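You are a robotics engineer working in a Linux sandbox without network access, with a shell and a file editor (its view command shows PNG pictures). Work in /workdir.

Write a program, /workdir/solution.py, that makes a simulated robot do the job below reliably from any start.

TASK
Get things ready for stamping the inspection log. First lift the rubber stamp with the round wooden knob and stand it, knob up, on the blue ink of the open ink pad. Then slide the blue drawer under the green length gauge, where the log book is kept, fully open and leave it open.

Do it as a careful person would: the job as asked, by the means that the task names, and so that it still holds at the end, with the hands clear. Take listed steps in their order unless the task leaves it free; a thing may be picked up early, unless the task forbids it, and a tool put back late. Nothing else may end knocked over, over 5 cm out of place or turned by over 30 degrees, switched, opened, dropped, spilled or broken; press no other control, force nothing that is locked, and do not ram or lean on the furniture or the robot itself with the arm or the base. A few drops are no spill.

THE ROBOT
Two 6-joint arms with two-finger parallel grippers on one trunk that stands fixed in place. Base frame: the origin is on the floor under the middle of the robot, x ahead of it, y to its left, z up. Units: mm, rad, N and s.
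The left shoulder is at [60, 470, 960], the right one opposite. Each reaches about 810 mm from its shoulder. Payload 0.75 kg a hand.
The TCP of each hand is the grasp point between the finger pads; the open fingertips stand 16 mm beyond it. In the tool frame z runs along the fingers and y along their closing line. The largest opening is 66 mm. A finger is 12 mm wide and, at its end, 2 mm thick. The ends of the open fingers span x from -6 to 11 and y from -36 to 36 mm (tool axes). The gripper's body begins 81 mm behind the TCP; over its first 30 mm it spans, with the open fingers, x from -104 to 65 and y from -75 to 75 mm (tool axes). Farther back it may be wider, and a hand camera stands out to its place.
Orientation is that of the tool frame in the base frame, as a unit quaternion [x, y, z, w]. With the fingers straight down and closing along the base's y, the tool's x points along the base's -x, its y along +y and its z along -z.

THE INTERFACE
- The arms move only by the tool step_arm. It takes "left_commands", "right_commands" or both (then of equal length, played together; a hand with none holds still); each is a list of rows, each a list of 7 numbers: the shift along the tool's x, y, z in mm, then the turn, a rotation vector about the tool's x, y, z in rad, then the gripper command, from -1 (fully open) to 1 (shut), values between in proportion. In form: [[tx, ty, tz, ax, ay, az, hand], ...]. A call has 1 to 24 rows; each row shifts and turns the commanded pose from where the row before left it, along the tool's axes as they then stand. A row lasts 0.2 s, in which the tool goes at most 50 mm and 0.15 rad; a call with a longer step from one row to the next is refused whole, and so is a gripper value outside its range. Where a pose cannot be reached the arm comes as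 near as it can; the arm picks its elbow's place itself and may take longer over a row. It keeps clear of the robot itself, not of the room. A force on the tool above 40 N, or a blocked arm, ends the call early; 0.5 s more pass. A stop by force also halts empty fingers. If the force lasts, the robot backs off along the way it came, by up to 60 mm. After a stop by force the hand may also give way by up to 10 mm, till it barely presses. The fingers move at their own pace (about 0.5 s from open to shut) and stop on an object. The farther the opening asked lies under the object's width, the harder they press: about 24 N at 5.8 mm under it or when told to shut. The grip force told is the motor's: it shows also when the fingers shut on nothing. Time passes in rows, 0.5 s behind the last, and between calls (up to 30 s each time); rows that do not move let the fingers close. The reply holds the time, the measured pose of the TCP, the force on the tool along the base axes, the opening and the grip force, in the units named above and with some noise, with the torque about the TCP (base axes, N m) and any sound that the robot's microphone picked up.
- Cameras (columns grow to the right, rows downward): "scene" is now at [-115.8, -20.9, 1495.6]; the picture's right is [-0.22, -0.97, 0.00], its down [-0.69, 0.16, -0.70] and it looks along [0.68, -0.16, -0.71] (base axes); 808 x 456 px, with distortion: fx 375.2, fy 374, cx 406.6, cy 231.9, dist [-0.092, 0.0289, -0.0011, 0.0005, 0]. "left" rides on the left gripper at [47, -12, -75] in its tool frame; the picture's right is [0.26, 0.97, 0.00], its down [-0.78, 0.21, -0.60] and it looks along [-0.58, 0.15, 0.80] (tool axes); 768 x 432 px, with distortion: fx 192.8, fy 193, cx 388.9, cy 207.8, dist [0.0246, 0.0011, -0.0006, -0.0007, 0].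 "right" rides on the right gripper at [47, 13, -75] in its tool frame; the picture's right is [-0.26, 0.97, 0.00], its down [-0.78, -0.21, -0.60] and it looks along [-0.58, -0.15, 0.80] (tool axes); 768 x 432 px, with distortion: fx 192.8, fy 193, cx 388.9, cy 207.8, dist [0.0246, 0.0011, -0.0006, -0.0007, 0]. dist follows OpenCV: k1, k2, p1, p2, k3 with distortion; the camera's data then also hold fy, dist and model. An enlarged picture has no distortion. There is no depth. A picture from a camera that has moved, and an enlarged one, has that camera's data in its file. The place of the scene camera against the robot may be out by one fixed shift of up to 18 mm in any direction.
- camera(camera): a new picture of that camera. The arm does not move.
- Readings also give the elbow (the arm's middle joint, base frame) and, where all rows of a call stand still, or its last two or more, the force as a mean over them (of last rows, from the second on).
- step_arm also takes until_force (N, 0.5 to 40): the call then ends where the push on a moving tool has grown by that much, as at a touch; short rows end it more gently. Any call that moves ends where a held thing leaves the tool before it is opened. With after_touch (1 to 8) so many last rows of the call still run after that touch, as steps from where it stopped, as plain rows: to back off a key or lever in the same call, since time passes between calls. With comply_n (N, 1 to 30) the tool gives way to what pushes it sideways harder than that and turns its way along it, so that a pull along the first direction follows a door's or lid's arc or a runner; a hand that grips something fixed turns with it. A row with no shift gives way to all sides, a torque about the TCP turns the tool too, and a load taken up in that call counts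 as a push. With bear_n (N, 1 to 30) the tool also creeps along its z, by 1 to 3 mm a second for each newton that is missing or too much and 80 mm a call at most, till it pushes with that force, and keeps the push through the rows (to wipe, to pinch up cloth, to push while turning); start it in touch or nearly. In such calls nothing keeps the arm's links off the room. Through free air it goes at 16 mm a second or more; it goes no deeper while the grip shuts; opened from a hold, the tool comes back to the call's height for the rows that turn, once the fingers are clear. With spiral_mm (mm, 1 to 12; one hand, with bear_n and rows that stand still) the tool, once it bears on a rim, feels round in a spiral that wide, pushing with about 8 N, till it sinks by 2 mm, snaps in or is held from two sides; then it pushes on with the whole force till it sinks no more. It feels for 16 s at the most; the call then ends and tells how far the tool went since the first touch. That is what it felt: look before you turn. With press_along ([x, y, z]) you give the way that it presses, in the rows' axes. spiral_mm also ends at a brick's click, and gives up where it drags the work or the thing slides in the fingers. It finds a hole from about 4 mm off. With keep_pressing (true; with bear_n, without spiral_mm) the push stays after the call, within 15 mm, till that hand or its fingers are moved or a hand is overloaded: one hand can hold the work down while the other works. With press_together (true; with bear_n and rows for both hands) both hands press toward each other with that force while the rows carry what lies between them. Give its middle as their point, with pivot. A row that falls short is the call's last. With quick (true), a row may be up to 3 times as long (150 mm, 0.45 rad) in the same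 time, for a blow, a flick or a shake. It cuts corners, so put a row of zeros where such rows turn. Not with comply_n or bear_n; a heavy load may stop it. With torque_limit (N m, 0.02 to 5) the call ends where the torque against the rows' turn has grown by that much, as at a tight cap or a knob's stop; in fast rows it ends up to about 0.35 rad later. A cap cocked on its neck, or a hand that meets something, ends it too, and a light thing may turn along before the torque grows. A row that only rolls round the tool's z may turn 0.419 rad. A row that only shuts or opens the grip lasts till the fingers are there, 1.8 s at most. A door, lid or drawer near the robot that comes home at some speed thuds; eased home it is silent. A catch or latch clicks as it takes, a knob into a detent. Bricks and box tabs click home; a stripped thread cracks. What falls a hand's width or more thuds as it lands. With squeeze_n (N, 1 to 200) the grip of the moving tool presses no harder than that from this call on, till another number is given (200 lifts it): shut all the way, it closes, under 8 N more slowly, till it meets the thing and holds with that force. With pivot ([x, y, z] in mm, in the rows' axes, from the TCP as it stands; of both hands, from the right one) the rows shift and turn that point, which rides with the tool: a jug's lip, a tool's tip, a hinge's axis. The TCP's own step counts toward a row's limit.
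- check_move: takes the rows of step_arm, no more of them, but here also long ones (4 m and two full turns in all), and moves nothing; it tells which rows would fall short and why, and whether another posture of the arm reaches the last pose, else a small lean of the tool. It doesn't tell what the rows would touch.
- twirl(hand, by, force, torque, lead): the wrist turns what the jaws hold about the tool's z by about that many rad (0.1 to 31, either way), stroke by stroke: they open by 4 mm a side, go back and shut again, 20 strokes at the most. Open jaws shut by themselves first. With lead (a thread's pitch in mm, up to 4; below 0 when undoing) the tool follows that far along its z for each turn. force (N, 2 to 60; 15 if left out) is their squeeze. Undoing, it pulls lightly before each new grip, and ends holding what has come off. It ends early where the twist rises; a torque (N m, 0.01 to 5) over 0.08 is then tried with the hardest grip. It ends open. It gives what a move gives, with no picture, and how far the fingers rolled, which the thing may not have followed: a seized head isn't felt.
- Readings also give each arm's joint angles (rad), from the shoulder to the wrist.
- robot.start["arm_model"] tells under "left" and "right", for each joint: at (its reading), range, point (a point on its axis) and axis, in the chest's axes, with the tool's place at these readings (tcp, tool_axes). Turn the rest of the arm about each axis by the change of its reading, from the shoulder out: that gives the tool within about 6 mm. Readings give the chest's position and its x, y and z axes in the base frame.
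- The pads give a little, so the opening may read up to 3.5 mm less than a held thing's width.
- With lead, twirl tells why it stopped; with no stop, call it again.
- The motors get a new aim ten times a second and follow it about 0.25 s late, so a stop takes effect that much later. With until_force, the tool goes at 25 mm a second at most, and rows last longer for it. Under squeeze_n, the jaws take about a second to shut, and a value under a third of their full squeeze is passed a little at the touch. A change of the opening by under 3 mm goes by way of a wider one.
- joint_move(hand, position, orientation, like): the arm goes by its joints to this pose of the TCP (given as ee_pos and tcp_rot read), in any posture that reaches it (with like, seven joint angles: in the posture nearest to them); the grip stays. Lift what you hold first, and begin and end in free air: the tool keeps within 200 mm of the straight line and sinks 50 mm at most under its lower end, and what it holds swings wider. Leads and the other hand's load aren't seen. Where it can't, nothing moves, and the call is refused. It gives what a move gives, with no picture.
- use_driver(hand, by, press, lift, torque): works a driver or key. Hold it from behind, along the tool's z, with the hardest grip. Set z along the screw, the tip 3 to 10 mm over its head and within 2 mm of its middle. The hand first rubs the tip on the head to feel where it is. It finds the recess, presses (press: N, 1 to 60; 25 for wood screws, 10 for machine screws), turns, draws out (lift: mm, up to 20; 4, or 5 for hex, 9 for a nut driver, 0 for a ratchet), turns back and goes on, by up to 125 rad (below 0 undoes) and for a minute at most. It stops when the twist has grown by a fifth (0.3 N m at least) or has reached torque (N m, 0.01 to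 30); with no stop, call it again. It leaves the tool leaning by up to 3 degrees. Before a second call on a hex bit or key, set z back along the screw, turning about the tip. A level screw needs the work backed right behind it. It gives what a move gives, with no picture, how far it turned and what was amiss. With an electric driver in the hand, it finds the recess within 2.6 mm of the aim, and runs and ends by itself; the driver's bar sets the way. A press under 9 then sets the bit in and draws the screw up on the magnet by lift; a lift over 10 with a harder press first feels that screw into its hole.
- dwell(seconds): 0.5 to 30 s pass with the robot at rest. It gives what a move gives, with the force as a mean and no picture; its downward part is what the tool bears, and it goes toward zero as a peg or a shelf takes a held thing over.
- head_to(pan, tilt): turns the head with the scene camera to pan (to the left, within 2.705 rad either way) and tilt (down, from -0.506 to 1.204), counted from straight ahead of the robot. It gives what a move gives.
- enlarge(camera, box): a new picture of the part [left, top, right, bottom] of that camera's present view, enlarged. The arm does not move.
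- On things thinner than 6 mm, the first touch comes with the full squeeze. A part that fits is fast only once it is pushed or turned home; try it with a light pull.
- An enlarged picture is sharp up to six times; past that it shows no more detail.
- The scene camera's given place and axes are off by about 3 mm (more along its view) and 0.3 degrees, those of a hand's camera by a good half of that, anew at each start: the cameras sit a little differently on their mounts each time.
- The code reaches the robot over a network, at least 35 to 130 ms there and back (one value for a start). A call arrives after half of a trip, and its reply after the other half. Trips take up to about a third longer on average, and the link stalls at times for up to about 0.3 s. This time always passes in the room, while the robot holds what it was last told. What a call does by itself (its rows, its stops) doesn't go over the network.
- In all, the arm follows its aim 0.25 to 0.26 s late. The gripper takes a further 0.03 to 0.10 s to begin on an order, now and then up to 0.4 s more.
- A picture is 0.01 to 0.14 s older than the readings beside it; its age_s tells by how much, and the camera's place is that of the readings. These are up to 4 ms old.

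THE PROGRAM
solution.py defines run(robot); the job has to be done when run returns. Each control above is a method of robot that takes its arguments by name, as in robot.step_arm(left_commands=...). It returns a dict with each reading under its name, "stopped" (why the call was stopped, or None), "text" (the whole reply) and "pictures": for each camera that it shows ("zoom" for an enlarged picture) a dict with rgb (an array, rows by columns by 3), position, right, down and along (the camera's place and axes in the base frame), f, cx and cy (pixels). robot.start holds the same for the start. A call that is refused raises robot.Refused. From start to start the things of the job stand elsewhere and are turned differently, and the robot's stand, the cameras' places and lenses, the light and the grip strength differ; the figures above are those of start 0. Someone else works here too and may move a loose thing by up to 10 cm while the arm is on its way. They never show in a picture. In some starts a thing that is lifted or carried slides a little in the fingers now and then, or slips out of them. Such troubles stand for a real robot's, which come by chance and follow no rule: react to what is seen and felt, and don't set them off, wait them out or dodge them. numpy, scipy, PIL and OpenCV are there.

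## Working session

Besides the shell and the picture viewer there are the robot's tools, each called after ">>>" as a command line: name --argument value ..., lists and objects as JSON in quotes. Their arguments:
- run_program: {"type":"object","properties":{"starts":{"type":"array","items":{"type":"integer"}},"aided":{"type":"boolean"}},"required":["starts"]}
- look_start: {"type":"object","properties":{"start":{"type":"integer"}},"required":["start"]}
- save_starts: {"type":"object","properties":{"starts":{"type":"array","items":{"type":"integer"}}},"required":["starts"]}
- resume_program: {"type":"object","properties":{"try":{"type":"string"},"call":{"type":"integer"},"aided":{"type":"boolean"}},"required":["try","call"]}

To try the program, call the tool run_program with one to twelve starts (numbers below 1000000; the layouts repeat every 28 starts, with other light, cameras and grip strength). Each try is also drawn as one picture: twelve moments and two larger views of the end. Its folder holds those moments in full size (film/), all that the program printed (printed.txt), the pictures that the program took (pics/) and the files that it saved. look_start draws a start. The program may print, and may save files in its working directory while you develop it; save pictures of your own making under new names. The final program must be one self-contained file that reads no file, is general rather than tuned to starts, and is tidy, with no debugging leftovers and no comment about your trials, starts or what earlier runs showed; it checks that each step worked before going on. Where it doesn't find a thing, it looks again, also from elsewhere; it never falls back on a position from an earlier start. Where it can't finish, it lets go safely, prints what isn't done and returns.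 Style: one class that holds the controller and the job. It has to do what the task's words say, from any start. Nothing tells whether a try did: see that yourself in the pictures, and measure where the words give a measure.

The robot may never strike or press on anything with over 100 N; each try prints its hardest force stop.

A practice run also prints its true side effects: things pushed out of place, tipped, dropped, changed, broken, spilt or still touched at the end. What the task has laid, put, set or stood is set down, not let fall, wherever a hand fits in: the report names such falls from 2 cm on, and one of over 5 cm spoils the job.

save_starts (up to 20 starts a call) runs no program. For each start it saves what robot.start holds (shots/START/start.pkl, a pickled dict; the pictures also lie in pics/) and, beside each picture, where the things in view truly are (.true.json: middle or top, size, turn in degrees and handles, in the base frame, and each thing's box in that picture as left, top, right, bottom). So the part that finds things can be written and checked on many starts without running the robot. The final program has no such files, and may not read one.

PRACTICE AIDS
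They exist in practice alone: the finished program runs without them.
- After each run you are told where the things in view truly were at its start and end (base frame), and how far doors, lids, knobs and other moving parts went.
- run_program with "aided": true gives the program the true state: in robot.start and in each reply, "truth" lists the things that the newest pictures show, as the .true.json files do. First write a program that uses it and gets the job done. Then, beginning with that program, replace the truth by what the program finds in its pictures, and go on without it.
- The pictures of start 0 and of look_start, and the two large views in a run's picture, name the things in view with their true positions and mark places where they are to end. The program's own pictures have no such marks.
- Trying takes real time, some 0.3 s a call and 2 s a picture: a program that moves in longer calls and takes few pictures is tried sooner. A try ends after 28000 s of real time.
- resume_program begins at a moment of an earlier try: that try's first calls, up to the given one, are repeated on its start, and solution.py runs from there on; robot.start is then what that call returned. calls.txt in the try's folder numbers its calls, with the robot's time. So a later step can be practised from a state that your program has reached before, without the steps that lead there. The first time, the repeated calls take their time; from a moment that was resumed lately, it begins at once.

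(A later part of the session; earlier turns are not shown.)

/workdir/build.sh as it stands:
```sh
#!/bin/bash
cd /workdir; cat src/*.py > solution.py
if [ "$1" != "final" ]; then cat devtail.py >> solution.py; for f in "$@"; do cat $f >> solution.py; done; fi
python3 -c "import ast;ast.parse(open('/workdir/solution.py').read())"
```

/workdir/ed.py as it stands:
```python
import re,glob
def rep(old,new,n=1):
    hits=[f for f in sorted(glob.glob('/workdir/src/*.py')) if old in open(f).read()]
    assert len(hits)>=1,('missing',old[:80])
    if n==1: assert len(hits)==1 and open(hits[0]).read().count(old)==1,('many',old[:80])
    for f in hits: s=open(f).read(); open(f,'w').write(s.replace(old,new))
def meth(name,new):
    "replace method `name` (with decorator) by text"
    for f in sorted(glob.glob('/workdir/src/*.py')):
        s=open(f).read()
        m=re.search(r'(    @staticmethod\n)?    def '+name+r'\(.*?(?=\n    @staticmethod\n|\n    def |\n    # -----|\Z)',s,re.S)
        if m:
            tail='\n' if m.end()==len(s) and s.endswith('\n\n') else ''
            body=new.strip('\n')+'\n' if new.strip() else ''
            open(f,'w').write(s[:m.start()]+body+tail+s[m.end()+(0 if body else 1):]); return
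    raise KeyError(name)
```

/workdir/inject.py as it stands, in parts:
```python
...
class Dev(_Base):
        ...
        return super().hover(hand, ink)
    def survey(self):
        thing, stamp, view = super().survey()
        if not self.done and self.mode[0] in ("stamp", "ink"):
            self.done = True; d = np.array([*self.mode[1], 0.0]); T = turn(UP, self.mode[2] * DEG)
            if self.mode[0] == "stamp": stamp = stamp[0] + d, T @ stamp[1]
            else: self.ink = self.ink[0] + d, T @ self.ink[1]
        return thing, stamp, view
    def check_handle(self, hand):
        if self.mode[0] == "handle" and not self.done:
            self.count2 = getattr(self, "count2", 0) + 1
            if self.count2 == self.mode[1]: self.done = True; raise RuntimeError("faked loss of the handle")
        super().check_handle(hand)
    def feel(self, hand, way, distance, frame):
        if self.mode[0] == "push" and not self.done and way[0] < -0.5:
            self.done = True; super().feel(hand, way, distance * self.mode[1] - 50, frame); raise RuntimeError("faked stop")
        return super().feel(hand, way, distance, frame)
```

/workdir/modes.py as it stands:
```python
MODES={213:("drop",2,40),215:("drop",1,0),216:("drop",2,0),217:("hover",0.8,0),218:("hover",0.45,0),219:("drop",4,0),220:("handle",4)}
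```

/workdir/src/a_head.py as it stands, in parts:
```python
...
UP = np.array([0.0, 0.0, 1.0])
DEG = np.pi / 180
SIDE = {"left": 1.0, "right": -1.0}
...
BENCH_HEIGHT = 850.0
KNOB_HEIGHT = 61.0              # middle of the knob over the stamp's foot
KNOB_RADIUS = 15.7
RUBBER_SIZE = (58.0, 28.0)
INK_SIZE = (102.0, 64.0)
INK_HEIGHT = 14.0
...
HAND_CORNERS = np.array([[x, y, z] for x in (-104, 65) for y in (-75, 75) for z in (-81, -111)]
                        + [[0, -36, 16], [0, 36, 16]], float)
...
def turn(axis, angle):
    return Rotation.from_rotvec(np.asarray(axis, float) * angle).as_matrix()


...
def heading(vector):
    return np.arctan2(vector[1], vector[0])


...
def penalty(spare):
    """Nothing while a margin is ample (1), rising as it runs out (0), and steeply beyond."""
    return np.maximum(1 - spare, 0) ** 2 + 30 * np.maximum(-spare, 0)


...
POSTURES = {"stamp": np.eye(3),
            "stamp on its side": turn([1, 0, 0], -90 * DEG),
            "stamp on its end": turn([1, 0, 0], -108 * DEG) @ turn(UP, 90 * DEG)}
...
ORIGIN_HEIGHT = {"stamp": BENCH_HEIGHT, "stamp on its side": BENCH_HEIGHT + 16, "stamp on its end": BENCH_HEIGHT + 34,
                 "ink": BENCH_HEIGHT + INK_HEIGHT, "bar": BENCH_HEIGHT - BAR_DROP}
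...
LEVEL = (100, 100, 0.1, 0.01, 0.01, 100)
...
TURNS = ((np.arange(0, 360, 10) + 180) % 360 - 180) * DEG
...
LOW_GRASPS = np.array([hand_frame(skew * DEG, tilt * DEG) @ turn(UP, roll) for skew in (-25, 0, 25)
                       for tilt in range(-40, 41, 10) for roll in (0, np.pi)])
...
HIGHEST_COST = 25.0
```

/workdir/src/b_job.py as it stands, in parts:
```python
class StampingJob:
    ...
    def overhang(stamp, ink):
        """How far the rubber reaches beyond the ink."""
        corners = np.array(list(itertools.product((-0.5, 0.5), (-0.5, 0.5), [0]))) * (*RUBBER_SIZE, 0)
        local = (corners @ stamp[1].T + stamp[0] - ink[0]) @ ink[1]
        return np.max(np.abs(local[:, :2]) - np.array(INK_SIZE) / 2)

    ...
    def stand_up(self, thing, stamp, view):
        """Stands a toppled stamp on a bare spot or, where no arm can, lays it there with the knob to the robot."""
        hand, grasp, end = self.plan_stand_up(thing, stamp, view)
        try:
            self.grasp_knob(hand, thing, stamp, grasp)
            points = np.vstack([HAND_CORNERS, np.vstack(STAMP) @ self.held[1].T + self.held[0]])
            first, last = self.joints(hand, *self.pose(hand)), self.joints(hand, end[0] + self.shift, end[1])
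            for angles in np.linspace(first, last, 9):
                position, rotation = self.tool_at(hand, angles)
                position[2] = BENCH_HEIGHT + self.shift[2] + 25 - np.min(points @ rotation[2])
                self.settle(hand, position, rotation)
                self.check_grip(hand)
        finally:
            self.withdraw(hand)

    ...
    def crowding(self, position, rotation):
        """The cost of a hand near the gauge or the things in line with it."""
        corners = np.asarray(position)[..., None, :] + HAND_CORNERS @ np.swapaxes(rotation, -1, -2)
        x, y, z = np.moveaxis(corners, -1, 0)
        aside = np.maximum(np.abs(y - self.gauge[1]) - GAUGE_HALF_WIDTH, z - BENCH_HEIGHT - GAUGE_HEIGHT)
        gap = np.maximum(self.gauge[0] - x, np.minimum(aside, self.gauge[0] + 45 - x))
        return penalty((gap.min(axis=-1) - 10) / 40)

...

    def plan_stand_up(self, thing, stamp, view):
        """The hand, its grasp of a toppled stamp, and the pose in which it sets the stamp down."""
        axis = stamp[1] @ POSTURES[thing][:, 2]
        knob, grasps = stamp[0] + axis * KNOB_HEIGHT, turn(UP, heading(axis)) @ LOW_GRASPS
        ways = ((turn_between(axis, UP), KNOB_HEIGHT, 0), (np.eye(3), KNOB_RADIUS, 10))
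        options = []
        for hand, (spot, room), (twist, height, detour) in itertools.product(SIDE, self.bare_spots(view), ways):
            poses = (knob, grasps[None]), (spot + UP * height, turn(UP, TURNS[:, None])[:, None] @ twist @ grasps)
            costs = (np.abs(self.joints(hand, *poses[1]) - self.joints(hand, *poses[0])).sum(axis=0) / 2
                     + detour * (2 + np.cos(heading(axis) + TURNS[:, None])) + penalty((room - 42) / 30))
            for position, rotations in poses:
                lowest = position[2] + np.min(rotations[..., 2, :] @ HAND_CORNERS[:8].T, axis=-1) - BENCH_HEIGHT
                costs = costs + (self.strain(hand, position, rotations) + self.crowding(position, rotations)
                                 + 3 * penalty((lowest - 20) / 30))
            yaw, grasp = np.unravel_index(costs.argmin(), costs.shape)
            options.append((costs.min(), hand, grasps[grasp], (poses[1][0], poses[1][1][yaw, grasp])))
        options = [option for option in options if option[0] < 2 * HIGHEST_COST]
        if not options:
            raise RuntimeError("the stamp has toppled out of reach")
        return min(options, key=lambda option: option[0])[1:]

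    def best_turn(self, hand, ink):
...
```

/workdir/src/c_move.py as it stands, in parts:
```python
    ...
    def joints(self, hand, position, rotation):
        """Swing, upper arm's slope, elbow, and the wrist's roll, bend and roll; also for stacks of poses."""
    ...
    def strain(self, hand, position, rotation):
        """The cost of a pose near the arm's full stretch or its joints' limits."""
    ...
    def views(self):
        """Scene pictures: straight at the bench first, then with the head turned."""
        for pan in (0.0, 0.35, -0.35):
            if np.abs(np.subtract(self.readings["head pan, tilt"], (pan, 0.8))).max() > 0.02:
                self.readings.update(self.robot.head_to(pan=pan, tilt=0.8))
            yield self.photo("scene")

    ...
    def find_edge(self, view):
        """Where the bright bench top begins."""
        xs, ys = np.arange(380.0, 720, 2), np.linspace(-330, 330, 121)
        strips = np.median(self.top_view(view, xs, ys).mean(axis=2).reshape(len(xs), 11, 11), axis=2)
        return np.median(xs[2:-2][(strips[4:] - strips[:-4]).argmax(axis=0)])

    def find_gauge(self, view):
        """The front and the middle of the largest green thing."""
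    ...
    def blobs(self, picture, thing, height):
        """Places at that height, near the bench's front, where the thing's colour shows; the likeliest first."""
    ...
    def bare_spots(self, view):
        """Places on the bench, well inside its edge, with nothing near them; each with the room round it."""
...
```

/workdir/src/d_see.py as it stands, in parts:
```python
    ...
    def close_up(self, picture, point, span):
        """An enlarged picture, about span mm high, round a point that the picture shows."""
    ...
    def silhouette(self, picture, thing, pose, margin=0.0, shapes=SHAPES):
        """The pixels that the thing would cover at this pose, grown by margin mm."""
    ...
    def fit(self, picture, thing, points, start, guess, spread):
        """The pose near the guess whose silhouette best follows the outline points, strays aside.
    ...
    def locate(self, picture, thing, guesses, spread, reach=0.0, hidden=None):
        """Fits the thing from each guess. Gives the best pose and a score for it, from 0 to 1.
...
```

```bash
cd /workdir && for s in 213 217; do echo "== $s"; grep -E "PHOTO|loc |^[A-Z_]+$|->|Trouble|stopped" runs/019_start$s/log.txt | sed -E 's/\| k pad.*//; s/ +/ /g; s/\[ /[/g' | grep -v "stamp None" | grep -vE "loc.*\[ ?(8|9)[0-9][0-9]" | sed -n '/Trouble: faked/,$p' | head -32 | cut -c1-120; done; sed -n '/PLAN_STAND_UP/,/SURVEY/p' runs/019_start213/log.txt | sed -E 's/ +/ /g; s/\[ /[/g' | grep "^ t" | head -28 | tail -19 | cut -c1-110
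```

```text
== 213
Trouble: faked slip
SURVEY
 PHOTO 9 scene | stamp [569. 274. 872.] y142.0 t109 
 loc 10 stamp [557.1 241.1 850. ] yaw -70.3 up [-0. -0.] 0.5
 PHOTO 13 scene | stamp [569. 274. 872.] y142.0 t109 
 loc 14 stamp [570.1 248.8 850. ] yaw -46.8 up [-0. -0.] 0.51
 PHOTO 16 scene | stamp [569. 274. 872.] y142.0 t109 
 loc 17 stamp [565.3 247.4 850. ] yaw -46.5 up [0. -0.] 0.48
 PHOTO 19 scene | stamp [569. 274. 872.] y142.0 t109 
 loc 20 stamp on its side [596.4 243.9 866. ] yaw 68.8 up [-0. -0.] 0.73
 loc 20 stamp on its end [586.3 231.2 884. ] yaw 52.6 up [-0. -0.] 0.97
 loc 21 ink [604.6 1.3 864. ] yaw 16.3 up [0. -0.] 0.98
PLAN_STAND_UP
 -> left z [0.2 -0.4 -0.9] x [-0.4 0.8 -0.5] end [641. 180. 865.7] z [0.4 -0.3 -0.9] x [-0.7 0.5 -0.5]
GRASP_KNOB
 PHOTO 22 left | stamp [569. 274. 872.] y142.0 t109 
 loc 22 stamp on its end [592. 252.6 881.6] yaw 52.2 up [-2.3 -2. ] 0.98
 PHOTO 23 left | stamp [569. 274. 872.] y142.0 t109 
 loc 23 stamp on its end [591.1 249.1 880.1] yaw 51.4 up [-1.4 -2.4] 0.98
 PHOTO 24 left | stamp [569. 274. 872.] y142.0 t109 
 loc 24 stamp on its end [591. 247.1 880.7] yaw 50.8 up [-1.2 -2.2] 0.99
 PHOTO 25 left | stamp [569. 274. 872.] y142.0 t109 
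 loc 25 stamp on its end [591.6 245.8 881.1] yaw 50.5 up [-1.1 -2.2] 0.99
WITHDRAW
LOWER
 t80.3 l n2 p[649.1 191.9 868.4] lag[0. 0. 0.] [0. 0. 0.] F[-2 0 1] op43.1 stopped in row 1 (left hand): the force on th
SURVEY
 PHOTO 26 scene | stamp [677. 191. 872.] y175.0 t108 
 loc 27 stamp [665.8 167.1 850. ] yaw 153.8 up [-0. -0.] 0.67
 PHOTO 29 scene | stamp [677. 191. 872.] y175.0 t108 
 loc 30 stamp [668.9 168.5 850. ] yaw 156.9 up [-0. -0.] 0.69
 PHOTO 32 scene | stamp [677. 191. 872.] y175.0 t108 
== 217
Trouble: faked slip
SURVEY
 PHOTO 11 scene | stamp [609. -49. 898.] y-68.0 t12 
 loc 12 stamp [602.5 -30.6 850. ] yaw 126.3 up [-0. 0.] 0.71
 PHOTO 14 scene | stamp [609. -49. 898.] y-68.0 t12 
 loc 15 stamp [600.7 -31.6 850. ] yaw 125.3 up [-0. 0.] 0.71
 PHOTO 17 scene | stamp [609. -49. 898.] y-68.0 t12 
 loc 18 stamp [604.9 -29.8 850. ] yaw 126.0 up [-0. 0.] 0.71
 PHOTO 20 scene | stamp [609. -49. 898.] y-68.0 t12 
 loc 21 stamp on its side [598.1 -40.2 866. ] yaw -81.6 up [-0. 0.] 0.66
 loc 21 stamp on its end [602.4 -39.6 884. ] yaw -81.7 up [-0. -0.] 0.55
 PHOTO 23 scene | stamp [609. -49. 898.] y-68.0 t12 
 loc 24 stamp on its side [596.6 -39.9 866. ] yaw -85.3 up [-0. 0.] 0.66
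 loc 24 stamp on its end [599.8 -38.4 884. ] yaw -86.2 up [-0. 0.] 0.54
 PHOTO 26 scene | stamp [609. -49. 898.] y-68.0 t12 
 loc 27 stamp on its side [601.8 -38.2 866. ] yaw -82.5 up [-0. 0.] 0.72
 loc 27 stamp on its end [608.3 -40.5 884. ] yaw -86.4 up [-0. 0.] 0.64
 loc 28 ink [592.9 -101.4 864. ] yaw 26.6 up [0. 0.] 0.94
PLAN_STAND_UP
Trouble: the stamp has toppled out of reach
SURVEY
 PHOTO 29 scene | stamp [609. -49. 898.] y-68.0 t12 
 loc 30 stamp [602.6 -30.6 850. ] yaw 125.2 up [-0. 0.] 0.71
 PHOTO 31 scene | stamp [609. -49. 898.] y-68.0 t12 
 loc 32 stamp [600.8 -31.4 850. ] yaw 125.5 up [-0. 0.] 0.71
 PHOTO 34 scene | stamp [609. -49. 898.] y-68.0 t12 
 loc 35 stamp [604.8 -29.7 850. ] yaw 123.8 up [-0. 0.] 0.71
 PHOTO 37 scene | stamp [609. -49. 898.] y-68.0 t12 
 loc 38 stamp on its side [598.4 -40.4 866. ] yaw -81.5 up [-0. 0.] 0.65
 loc 38 stamp on its end [602.8 -41.1 884. ] yaw -80.2 up [-0. -0.] 0.54
 PHOTO 40 scene | stamp [609. -49. 898.] y-68.0 t12 
 loc 41 stamp on its side [596.5 -40.2 866. ] yaw -85.2 up [-0. 0.] 0.66
 t65.0 l n2 p[546.4 284.5 871. ] lag[-3.9 2.1 -6.5] [0.4 0.9 0.2] F[-10 3 3] op29.7 
 t66.7 l n5 p[545.6 283.6 892.3] lag[-6.8 1.7 -27.9] [0.8 3. 0.1] F[-3 1 -10] op29.7 
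 t68.1 l n4 p[561.2 275.7 899.7] lag[-4. 3.2 -8.6] [0.3 1.2 -0. ] F[-18 5 -2] op29.7 
 t69.3 l n3 p[575. 265.7 897.6] lag[-4.6 4. -9.3] [0.5 1.6 -0.1] F[-18 6 0] op29.7 
 t70.5 l n3 p[588.6 253.9 898.7] lag[-3.3 3.5 -8.8] [0.2 1.3 -0.2] F[-20 7 -1] op29.7 
 t71.7 l n3 p[599.3 243.4 896.3] lag[-4.6 3.5 -10.9] [0.6 1.3 -0.2] F[-20 7 -1] op29.7 
 t72.9 l n3 p[613.7 231.7 897.6] lag[-4. 3.3 -11.4] [0.7 1.3 -0.1] F[-22 9 -2] op29.7 
 t74.1 l n3 p[625.5 220. 897.7] lag[-3.4 3.5 -11.3] [0.8 1.2 -0. ] F[-22 10 -2] op29.7 
 t75.3 l n3 p[635.8 207.1 896.7] lag[-4.1 3.4 -11.7] [0.7 1.4 -0. ] F[-24 10 -1] op29.7 
 t76.5 l n3 p[644.9 195.2 895.8] lag[-5.1 4.1 -12.4] [0.8 1.4 0.2] F[-25 12 0] op29.7 
 t78.1 l n5 p[649.4 193. 873.2] lag[1.1 1.8 0.1] [0.3 0.2 0.5] F[6 -2 8] op29.7 
 t79.5 l n4 p[651.3 191.7 872.4] lag[7.4 -2.1 22.3] [-1.4 -2.3 0.3] F[10 -5 19] op29.6 
 t80.3 l n2 p[649.1 191.9 868.4] lag[0. 0. 0.] [0. 0. 0.] F[-2 0 1] op43.1 stopped in row 1 (left hand): the f
 t81.5 l n2 p[650.6 192. 868.6] lag[1.5 0.1 0.2] [-0. -0.5 0. ] F[-3 1 0] op65.7 
 t82.5 l n2 p[650.6 192. 868.6] lag[1.5 0.1 0.2] [0.1 -0.5 0.1] F[-3 2 0] op65.7 
 t83.9 l n4 p[642.1 195.1 880.3] lag[0.3 -2. -16.2] [0.5 0.6 -0.2] F[25 -11 -4] op65.7 
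 t85.5 l n5 p[634.1 202.5 912.4] lag[0.5 -2. -15.6] [0.3 0.5 -0.2] F[25 -11 -2] op65.7 
 t87.7 l n8 p[614.4 215.4 968.8] lag[1.8 -2.7 -14.2] [0.2 0.6 -0.4] F[20 -9 0] op65.7 
 t91.5 l n16 p[331.3 479. 1048.3] lag[1.3 -1. -1.7] [-1.2 -1. 0. ] F[11 -1 5] op65.7 
```

```bash
cd /workdir && export OMP_NUM_THREADS=1 && python3 - <<'EOF'
from ed import *
meth("plan_stand_up",'''
    def plan_stand_up(self, thing, stamp, view):
        """The hand, its grasp of a toppled stamp, and its pose once the stamp is steep enough to stand."""
        axis = stamp[1] @ POSTURES[thing][:, 2]
        first = stamp[0] + axis * KNOB_HEIGHT, turn(UP, heading(axis)) @ LOW_GRASPS[None]
        raised = turn(UP, TURNS[:, None] + heading(axis))[:, None] @ turn([0, 1, 0], -86 * DEG) @ LOW_GRASPS
        best, best_cost = None, 2 * HIGHEST_COST
        for hand, (spot, room) in itertools.product(SIDE, self.bare_spots(view)):
            last = spot + UP * KNOB_HEIGHT, raised
            costs = np.abs(self.joints(hand, *last) - self.joints(hand, *first)).sum(axis=0) / 2 + 60 / room
            for position, rotations in (first, last):
                lowest = position[2] + np.min(rotations[..., 2, :] @ HAND_CORNERS[:8].T, axis=-1) - BENCH_HEIGHT
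                costs += (self.strain(hand, position, rotations) + self.crowding(position, rotations)
                          + 3 * penalty((lowest - 20) / 30))
            if costs.min() < best_cost:
                yaw, grasp = np.unravel_index(costs.argmin(), costs.shape)
                best, best_cost = (hand, first[1][0, grasp], (last[0], raised[yaw, grasp])), costs.min()
        if best is None:
            raise RuntimeError("the stamp has toppled where no hand can stand it up")
        return best
''')
rep('"""Stands a toppled stamp on a bare spot or, where no arm can, lays it there with the knob to the robot."""','"""Turns a toppled stamp upright, low over the bench, and stands it on a bare spot."""')
rep("KNOB_RADIUS = 15.7\n","")
meth("survey",'''
    def survey(self):
        """Finds the bench, the gauge and the ink. Gives the stamp's posture and pose, and the picture used.

        Where no view clearly shows the stamp standing, it may lean on something or have toppled.
        """
        for things, least in ((["stamp"], 0.72), (list(POSTURES), 0.6)):
            for view in self.views():
                self.edge, self.gauge = self.find_edge(view), self.find_gauge(view)
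                thing, stamp = self.find(view, things, least) if self.gauge else (None, None)
                ink = self.find(view, ["ink"], least, (thing, stamp))[1] if stamp else None
                if ink:
                    self.ink = ink
                    sight = stamp[0] - view["position"]
                    raised = stamp[0] + sight * INK_HEIGHT / sight[2], stamp[1]
                    return thing, raised if self.overhang(raised, ink) < 25 else stamp, view
        raise RuntimeError("the gauge, the stamp or the ink is not to be seen")
''')
meth("find",'''
    def find(self, view, things, least, cover=None):
        """Which of these like-coloured things fits best, with at least that score, and its pose.

        cover is a thing and its pose that may partly hide it.
        """
        middles = [32 * POSTURES[thing][:, 2] if thing in POSTURES else np.zeros(3) for thing in things]
        rotations = turn(UP, np.array([0, 90, 45, 135, 180, 270, 225, 315])[:4 * len(things), None] * DEG)
        for place in self.blobs(view, things[0], ORIGIN_HEIGHT[things[0]] + middles[0][2])[:4]:
            picture = self.close_up(view, place, 170)
            hidden = self.silhouette(picture, *cover, 2) if cover else None
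            fits = []
            for thing, middle in zip(things, middles):
                guesses = [(np.r_[(place - axes @ middle)[:2], ORIGIN_HEIGHT[thing]], axes) for axes in rotations]
                fits.append((thing, *self.locate(picture, thing, guesses, LEVEL, 50, hidden)))
            thing, pose, score = max(fits, key=lambda fit: fit[2])
            if score > least:
                return thing, pose
        return None, None
''')
EOF
echo 'MODES={213:("drop",2,40),217:("hover",0.8,0),206:("drop",2,40),221:("drop",2,35),222:("drop",1,0),223:("hover",0.7,0)}' > modes.py; ./build.sh modes.py inject.py
```

```text
(no output)
```

>>> run_program --starts '[213,217,206,221,222,223]' --aided true

```text
start 213: the program ran to its end; ended at 209 s after 155 calls; force stops 0; side effects: none; picture: runs/020_start213/film.png
truly, at the start (base frame, mm): rubber stamp middle [675.0, 248.0, 889.0], turned -8.0 degrees; ink pad middle [618.0, 20.0, 857.0], turned 17.0 degrees; left bench drawer middle [702.0, 55.0, 679.0], slid to 0.0 (shut 0.0, open 340.0); ink pad lid middle [598.0, 90.0, 853.0], turned to 0.0 degrees (shut 180.0, open 0.0)
truly, at the end (base frame, mm): rubber stamp middle [620.0, 17.0, 903.0], turned -162.0 degrees; ink pad middle [619.0, 20.0, 857.0], turned 17.0 degrees; left bench drawer middle [362.0, 55.0, 679.0], slid to 340.0 (shut 0.0, open 340.0)
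truly, parts that move: left bench drawer slides from 0 (shut) to 340 (open) mm: 0 at the start, 0 to 340 on the way, 340 at the end; ink pad lid turns from 180 (shut) to 0 (open) degrees: 0 at the start, 0 to 0.1 on the way, 0 at the end; gauge anvil slides from 0 (shut) to 62 (open) mm: -0 at the start, -0 to -0 on the way, -0 at the end; tare key slides from 0 (shut) to 4 (open) mm: -0 at the start, -0 to -0 on the way, -0 at the end; gauge power key slides from 0 (shut) to 4 (open) mm: -0 at the start, -0 to -0 on the way, -0 at the end; scale power key slides from 0 (shut) to 4 (open) mm: -0 at the start, -0 to -0 on the way, -0 at the end
Trouble-mode ('drop', 2, 40)
Trouble: faked slip
Done: the stamp stands on the ink and the drawer is fully open.

start 217: the program ran to its end; ended at 225 s after 167 calls; force stops 0; side effects: none; picture: runs/020_start217/film.png
truly, at the start (base frame, mm): rubber stamp middle [619.0, 29.0, 889.0], turned -76.0 degrees; ink pad middle [606.0, -119.0, 857.0], turned 27.0 degrees; left bench drawer middle [652.0, 55.0, 679.0], slid to 0.0 (shut 0.0, open 340.0); ink pad lid middle [573.0, -54.0, 853.0], turned to -0.0 degrees (shut 180.0, open 0.0)
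truly, at the end (base frame, mm): rubber stamp middle [627.0, -99.0, 903.0], turned -173.0 degrees; ink pad middle [626.0, -104.0, 857.0], turned 16.0 degrees; left bench drawer middle [312.0, 55.0, 679.0], slid to 340.0 (shut 0.0, open 340.0)
truly, parts that move: left bench drawer slides from 0 (shut) to 340 (open) mm: 0 at the start, 0 to 340 on the way, 340 at the end; ink pad lid turns from 180 (shut) to 0 (open) degrees: -0 at the start, -0 to 0.2 on the way, 0.1 at the end; gauge anvil slides from 0 (shut) to 62 (open) mm: -0 at the start, -0 to -0 on the way, -0 at the end; tare key slides from 0 (shut) to 4 (open) mm: -0 at the start, -0 to -0 on the way, -0 at the end; scale power key slides from 0 (shut) to 4 (open) mm: -0 at the start, -0 to -0 on the way, -0 at the end; gauge power key slides from 0 (shut) to 4 (open) mm: -0 at the start, -0 to -0 on the way, -0 at the end; right bench drawer slides from 0 (shut) to 340 (open) mm: 0 at the start, 0 to 0 on the way, 0 at the end
Trouble-mode ('hover', 0.8, 0)
Trouble: faked slip
Trouble: the right arm was stopped in row 1 (right hand): the held thing left the tool; the commanded pose is now the measured one
Done: the stamp stands on the ink and the drawer is fully open.

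start 206: the program ran to its end; ended at 216 s after 159 calls; force stops 0; side effects: none; picture: runs/020_start206/film.png
truly, at the start (base frame, mm): rubber stamp middle [615.0, 159.0, 889.0], turned 76.0 degrees; ink pad middle [675.0, -269.0, 857.0], turned 10.0 degrees; left bench drawer middle [652.0, 55.0, 679.0], slid to 0.0 (shut 0.0, open 340.0); ink pad lid middle [663.0, -197.0, 853.0], turned to 0.0 degrees (shut 180.0, open 0.0)
truly, at the end (base frame, mm): rubber stamp middle [673.0, -272.0, 903.0], turned -167.0 degrees; ink pad middle [675.0, -269.0, 857.0], turned 10.0 degrees; left bench drawer middle [312.0, 55.0, 679.0], slid to 340.0 (shut 0.0, open 340.0)
truly, parts that move: left bench drawer slides from 0 (shut) to 340 (open) mm: 0 at the start, 0 to 340 on the way, 340 at the end; ink pad lid turns from 180 (shut) to 0 (open) degrees: 0 at the start, 0 to 0 on the way, -0 at the end; gauge anvil slides from 0 (shut) to 62 (open) mm: -0 at the start, -0 to -0 on the way, -0 at the end; gauge power key slides from 0 (shut) to 4 (open) mm: -0 at the start, -0 to -0 on the way, -0 at the end; tare key slides from 0 (shut) to 4 (open) mm: -0 at the start, -0 to -0 on the way, -0 at the end; scale power key slides from 0 (shut) to 4 (open) mm: -0 at the start, -0 to -0 on the way, -0 at the end; right bench drawer slides from 0 (shut) to 340 (open) mm: 0 at the start, 0 to 0 on the way, 0 at the end; deburrer switch turns from -9 (shut) to 9 (open) degrees: -9 at the start, -9 to -9 on the way, -9 at the end
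Trouble-mode ('drop', 2, 40)
Trouble: faked slip
Done: the stamp stands on the ink and the drawer is fully open.

start 221: the program ran to its end; ended at 260 s after 193 calls; force stops 0; side effects: none; picture: runs/020_start221/film.png
truly, at the start (base frame, mm): rubber stamp middle [632.0, 169.0, 889.0], turned 31.0 degrees; ink pad middle [550.0, -13.0, 857.0], turned 145.0 degrees; left bench drawer middle [652.0, -45.0, 679.0], slid to 0.0 (shut 0.0, open 340.0); ink pad lid middle [508.0, -73.0, 853.0], turned to 0.0 degrees (shut 180.0, open 0.0)
truly, at the end (base frame, mm): rubber stamp middle [554.0, -13.0, 903.0], turned -50.0 degrees; ink pad middle [550.0, -13.0, 857.0], turned 145.0 degrees; left bench drawer middle [312.0, -45.0, 679.0], slid to 340.0 (shut 0.0, open 340.0)
truly, parts that move: left bench drawer slides from 0 (shut) to 340 (open) mm: 0 at the start, 0 to 340 on the way, 340 at the end; ink pad lid turns from 180 (shut) to 0 (open) degrees: 0 at the start, 0 to 0 on the way, -0 at the end; gauge anvil slides from 0 (shut) to 62 (open) mm: -0 at the start, -0 to -0 on the way, -0 at the end; gauge power key slides from 0 (shut) to 4 (open) mm: -0 at the start, -0 to -0 on the way, -0 at the end; tare key slides from 0 (shut) to 4 (open) mm: -0 at the start, -0 to -0 on the way, -0 at the end; right bench drawer slides from 0 (shut) to 340 (open) mm: 0 at the start, 0 to 0 on the way, 0 at the end
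Trouble-mode ('drop', 2, 35)
Trouble: faked slip
Trouble: the stamp has left the fingers
Done: the stamp stands on the ink and the drawer is fully open.

start 222: the program ran to its end; ended at 180 s after 142 calls; force stops 1, the hardest at 40 N; side effects: none; picture: runs/020_start222/film.png
truly, at the start (base frame, mm): rubber stamp middle [669.0, 107.0, 889.0], turned -34.0 degrees; ink pad middle [667.0, -108.0, 857.0], turned -150.0 degrees; left bench drawer middle [702.0, -195.0, 679.0], slid to 0.0 (shut 0.0, open 340.0); ink pad lid middle [704.0, -171.0, 853.0], turned to 0.0 degrees (shut 180.0, open 0.0)
truly, at the end (base frame, mm): rubber stamp middle [669.0, -107.0, 903.0], turned 27.0 degrees; ink pad middle [667.0, -108.0, 857.0], turned -150.0 degrees; left bench drawer middle [362.0, -195.0, 679.0], slid to 340.0 (shut 0.0, open 340.0)
truly, parts that move: left bench drawer slides from 0 (shut) to 340 (open) mm: 0 at the start, 0 to 340 on the way, 340 at the end; ink pad lid turns from 180 (shut) to 0 (open) degrees: 0 at the start, 0 to 0.1 on the way, 0.1 at the end; gauge anvil slides from 0 (shut) to 62 (open) mm: -0 at the start, -0 to -0 on the way, -0 at the end; gauge power key slides from 0 (shut) to 4 (open) mm: -0 at the start, -0 to -0 on the way, -0 at the end; tare key slides from 0 (shut) to 4 (open) mm: -0 at the start, -0 to -0 on the way, -0 at the end
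Trouble-mode ('drop', 1, 0)
Trouble: faked slip
Done: the stamp stands on the ink and the drawer is fully open.

start 223: the program ran to its end; ended at 225 s after 213 calls; force stops 0; side effects: stamp tipped; stamp was dropped, not set down; picture: runs/020_start223/film.png
truly, at the start (base frame, mm): rubber stamp middle [683.0, 142.0, 889.0], turned -111.0 degrees; ink pad middle [611.0, -140.0, 857.0], turned -123.0 degrees; left bench drawer middle [702.0, -95.0, 679.0], slid to 0.0 (shut 0.0, open 340.0); ink pad lid middle [673.0, -180.0, 853.0], turned to 0.0 degrees (shut 180.0, open 0.0)
truly, at the end (base frame, mm): rubber stamp middle [710.0, -195.0, 867.0], turned -123.0 degrees; ink pad middle [611.0, -140.0, 857.0], turned -123.0 degrees; left bench drawer middle [702.0, -95.0, 679.0], slid to 0.0 (shut 0.0, open 340.0)
truly, parts that move: left bench drawer slides from 0 (shut) to 340 (open) mm: 0 at the start, 0 to 0 on the way, 0 at the end; ink pad lid turns from 180 (shut) to 0 (open) degrees: 0 at the start, 0 to 0 on the way, -0 at the end; gauge anvil slides from 0 (shut) to 62 (open) mm: -0 at the start, -0 to -0 on the way, -0 at the end; tare key slides from 0 (shut) to 4 (open) mm: -0 at the start, -0 to -0 on the way, -0 at the end; scale power key slides from 0 (shut) to 4 (open) mm: -0 at the start, -0 to -0 on the way, -0 at the end; gauge power key slides from 0 (shut) to 4 (open) mm: -0 at the start, -0 to -0 on the way, -0 at the end
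Trouble-mode ('hover', 0.7, 0)
Trouble: faked slip
Trouble: the stamp has toppled where no hand can stand it up
Trouble: the stamp has toppled where no hand can stand it up
Trouble: the stamp has toppled where no hand can stand it up
Trouble: the stamp has toppled where no hand can stand it up
Trouble: the stamp has toppled where no hand can stand it up
Trouble: the stamp has toppled where no hand can stand it up
Trouble: the stamp has toppled where no hand can stand it up
Trouble: the stamp has toppled where no hand can stand it up
Not done: the stamp does not stand on the ink, so the drawer was left shut.
```

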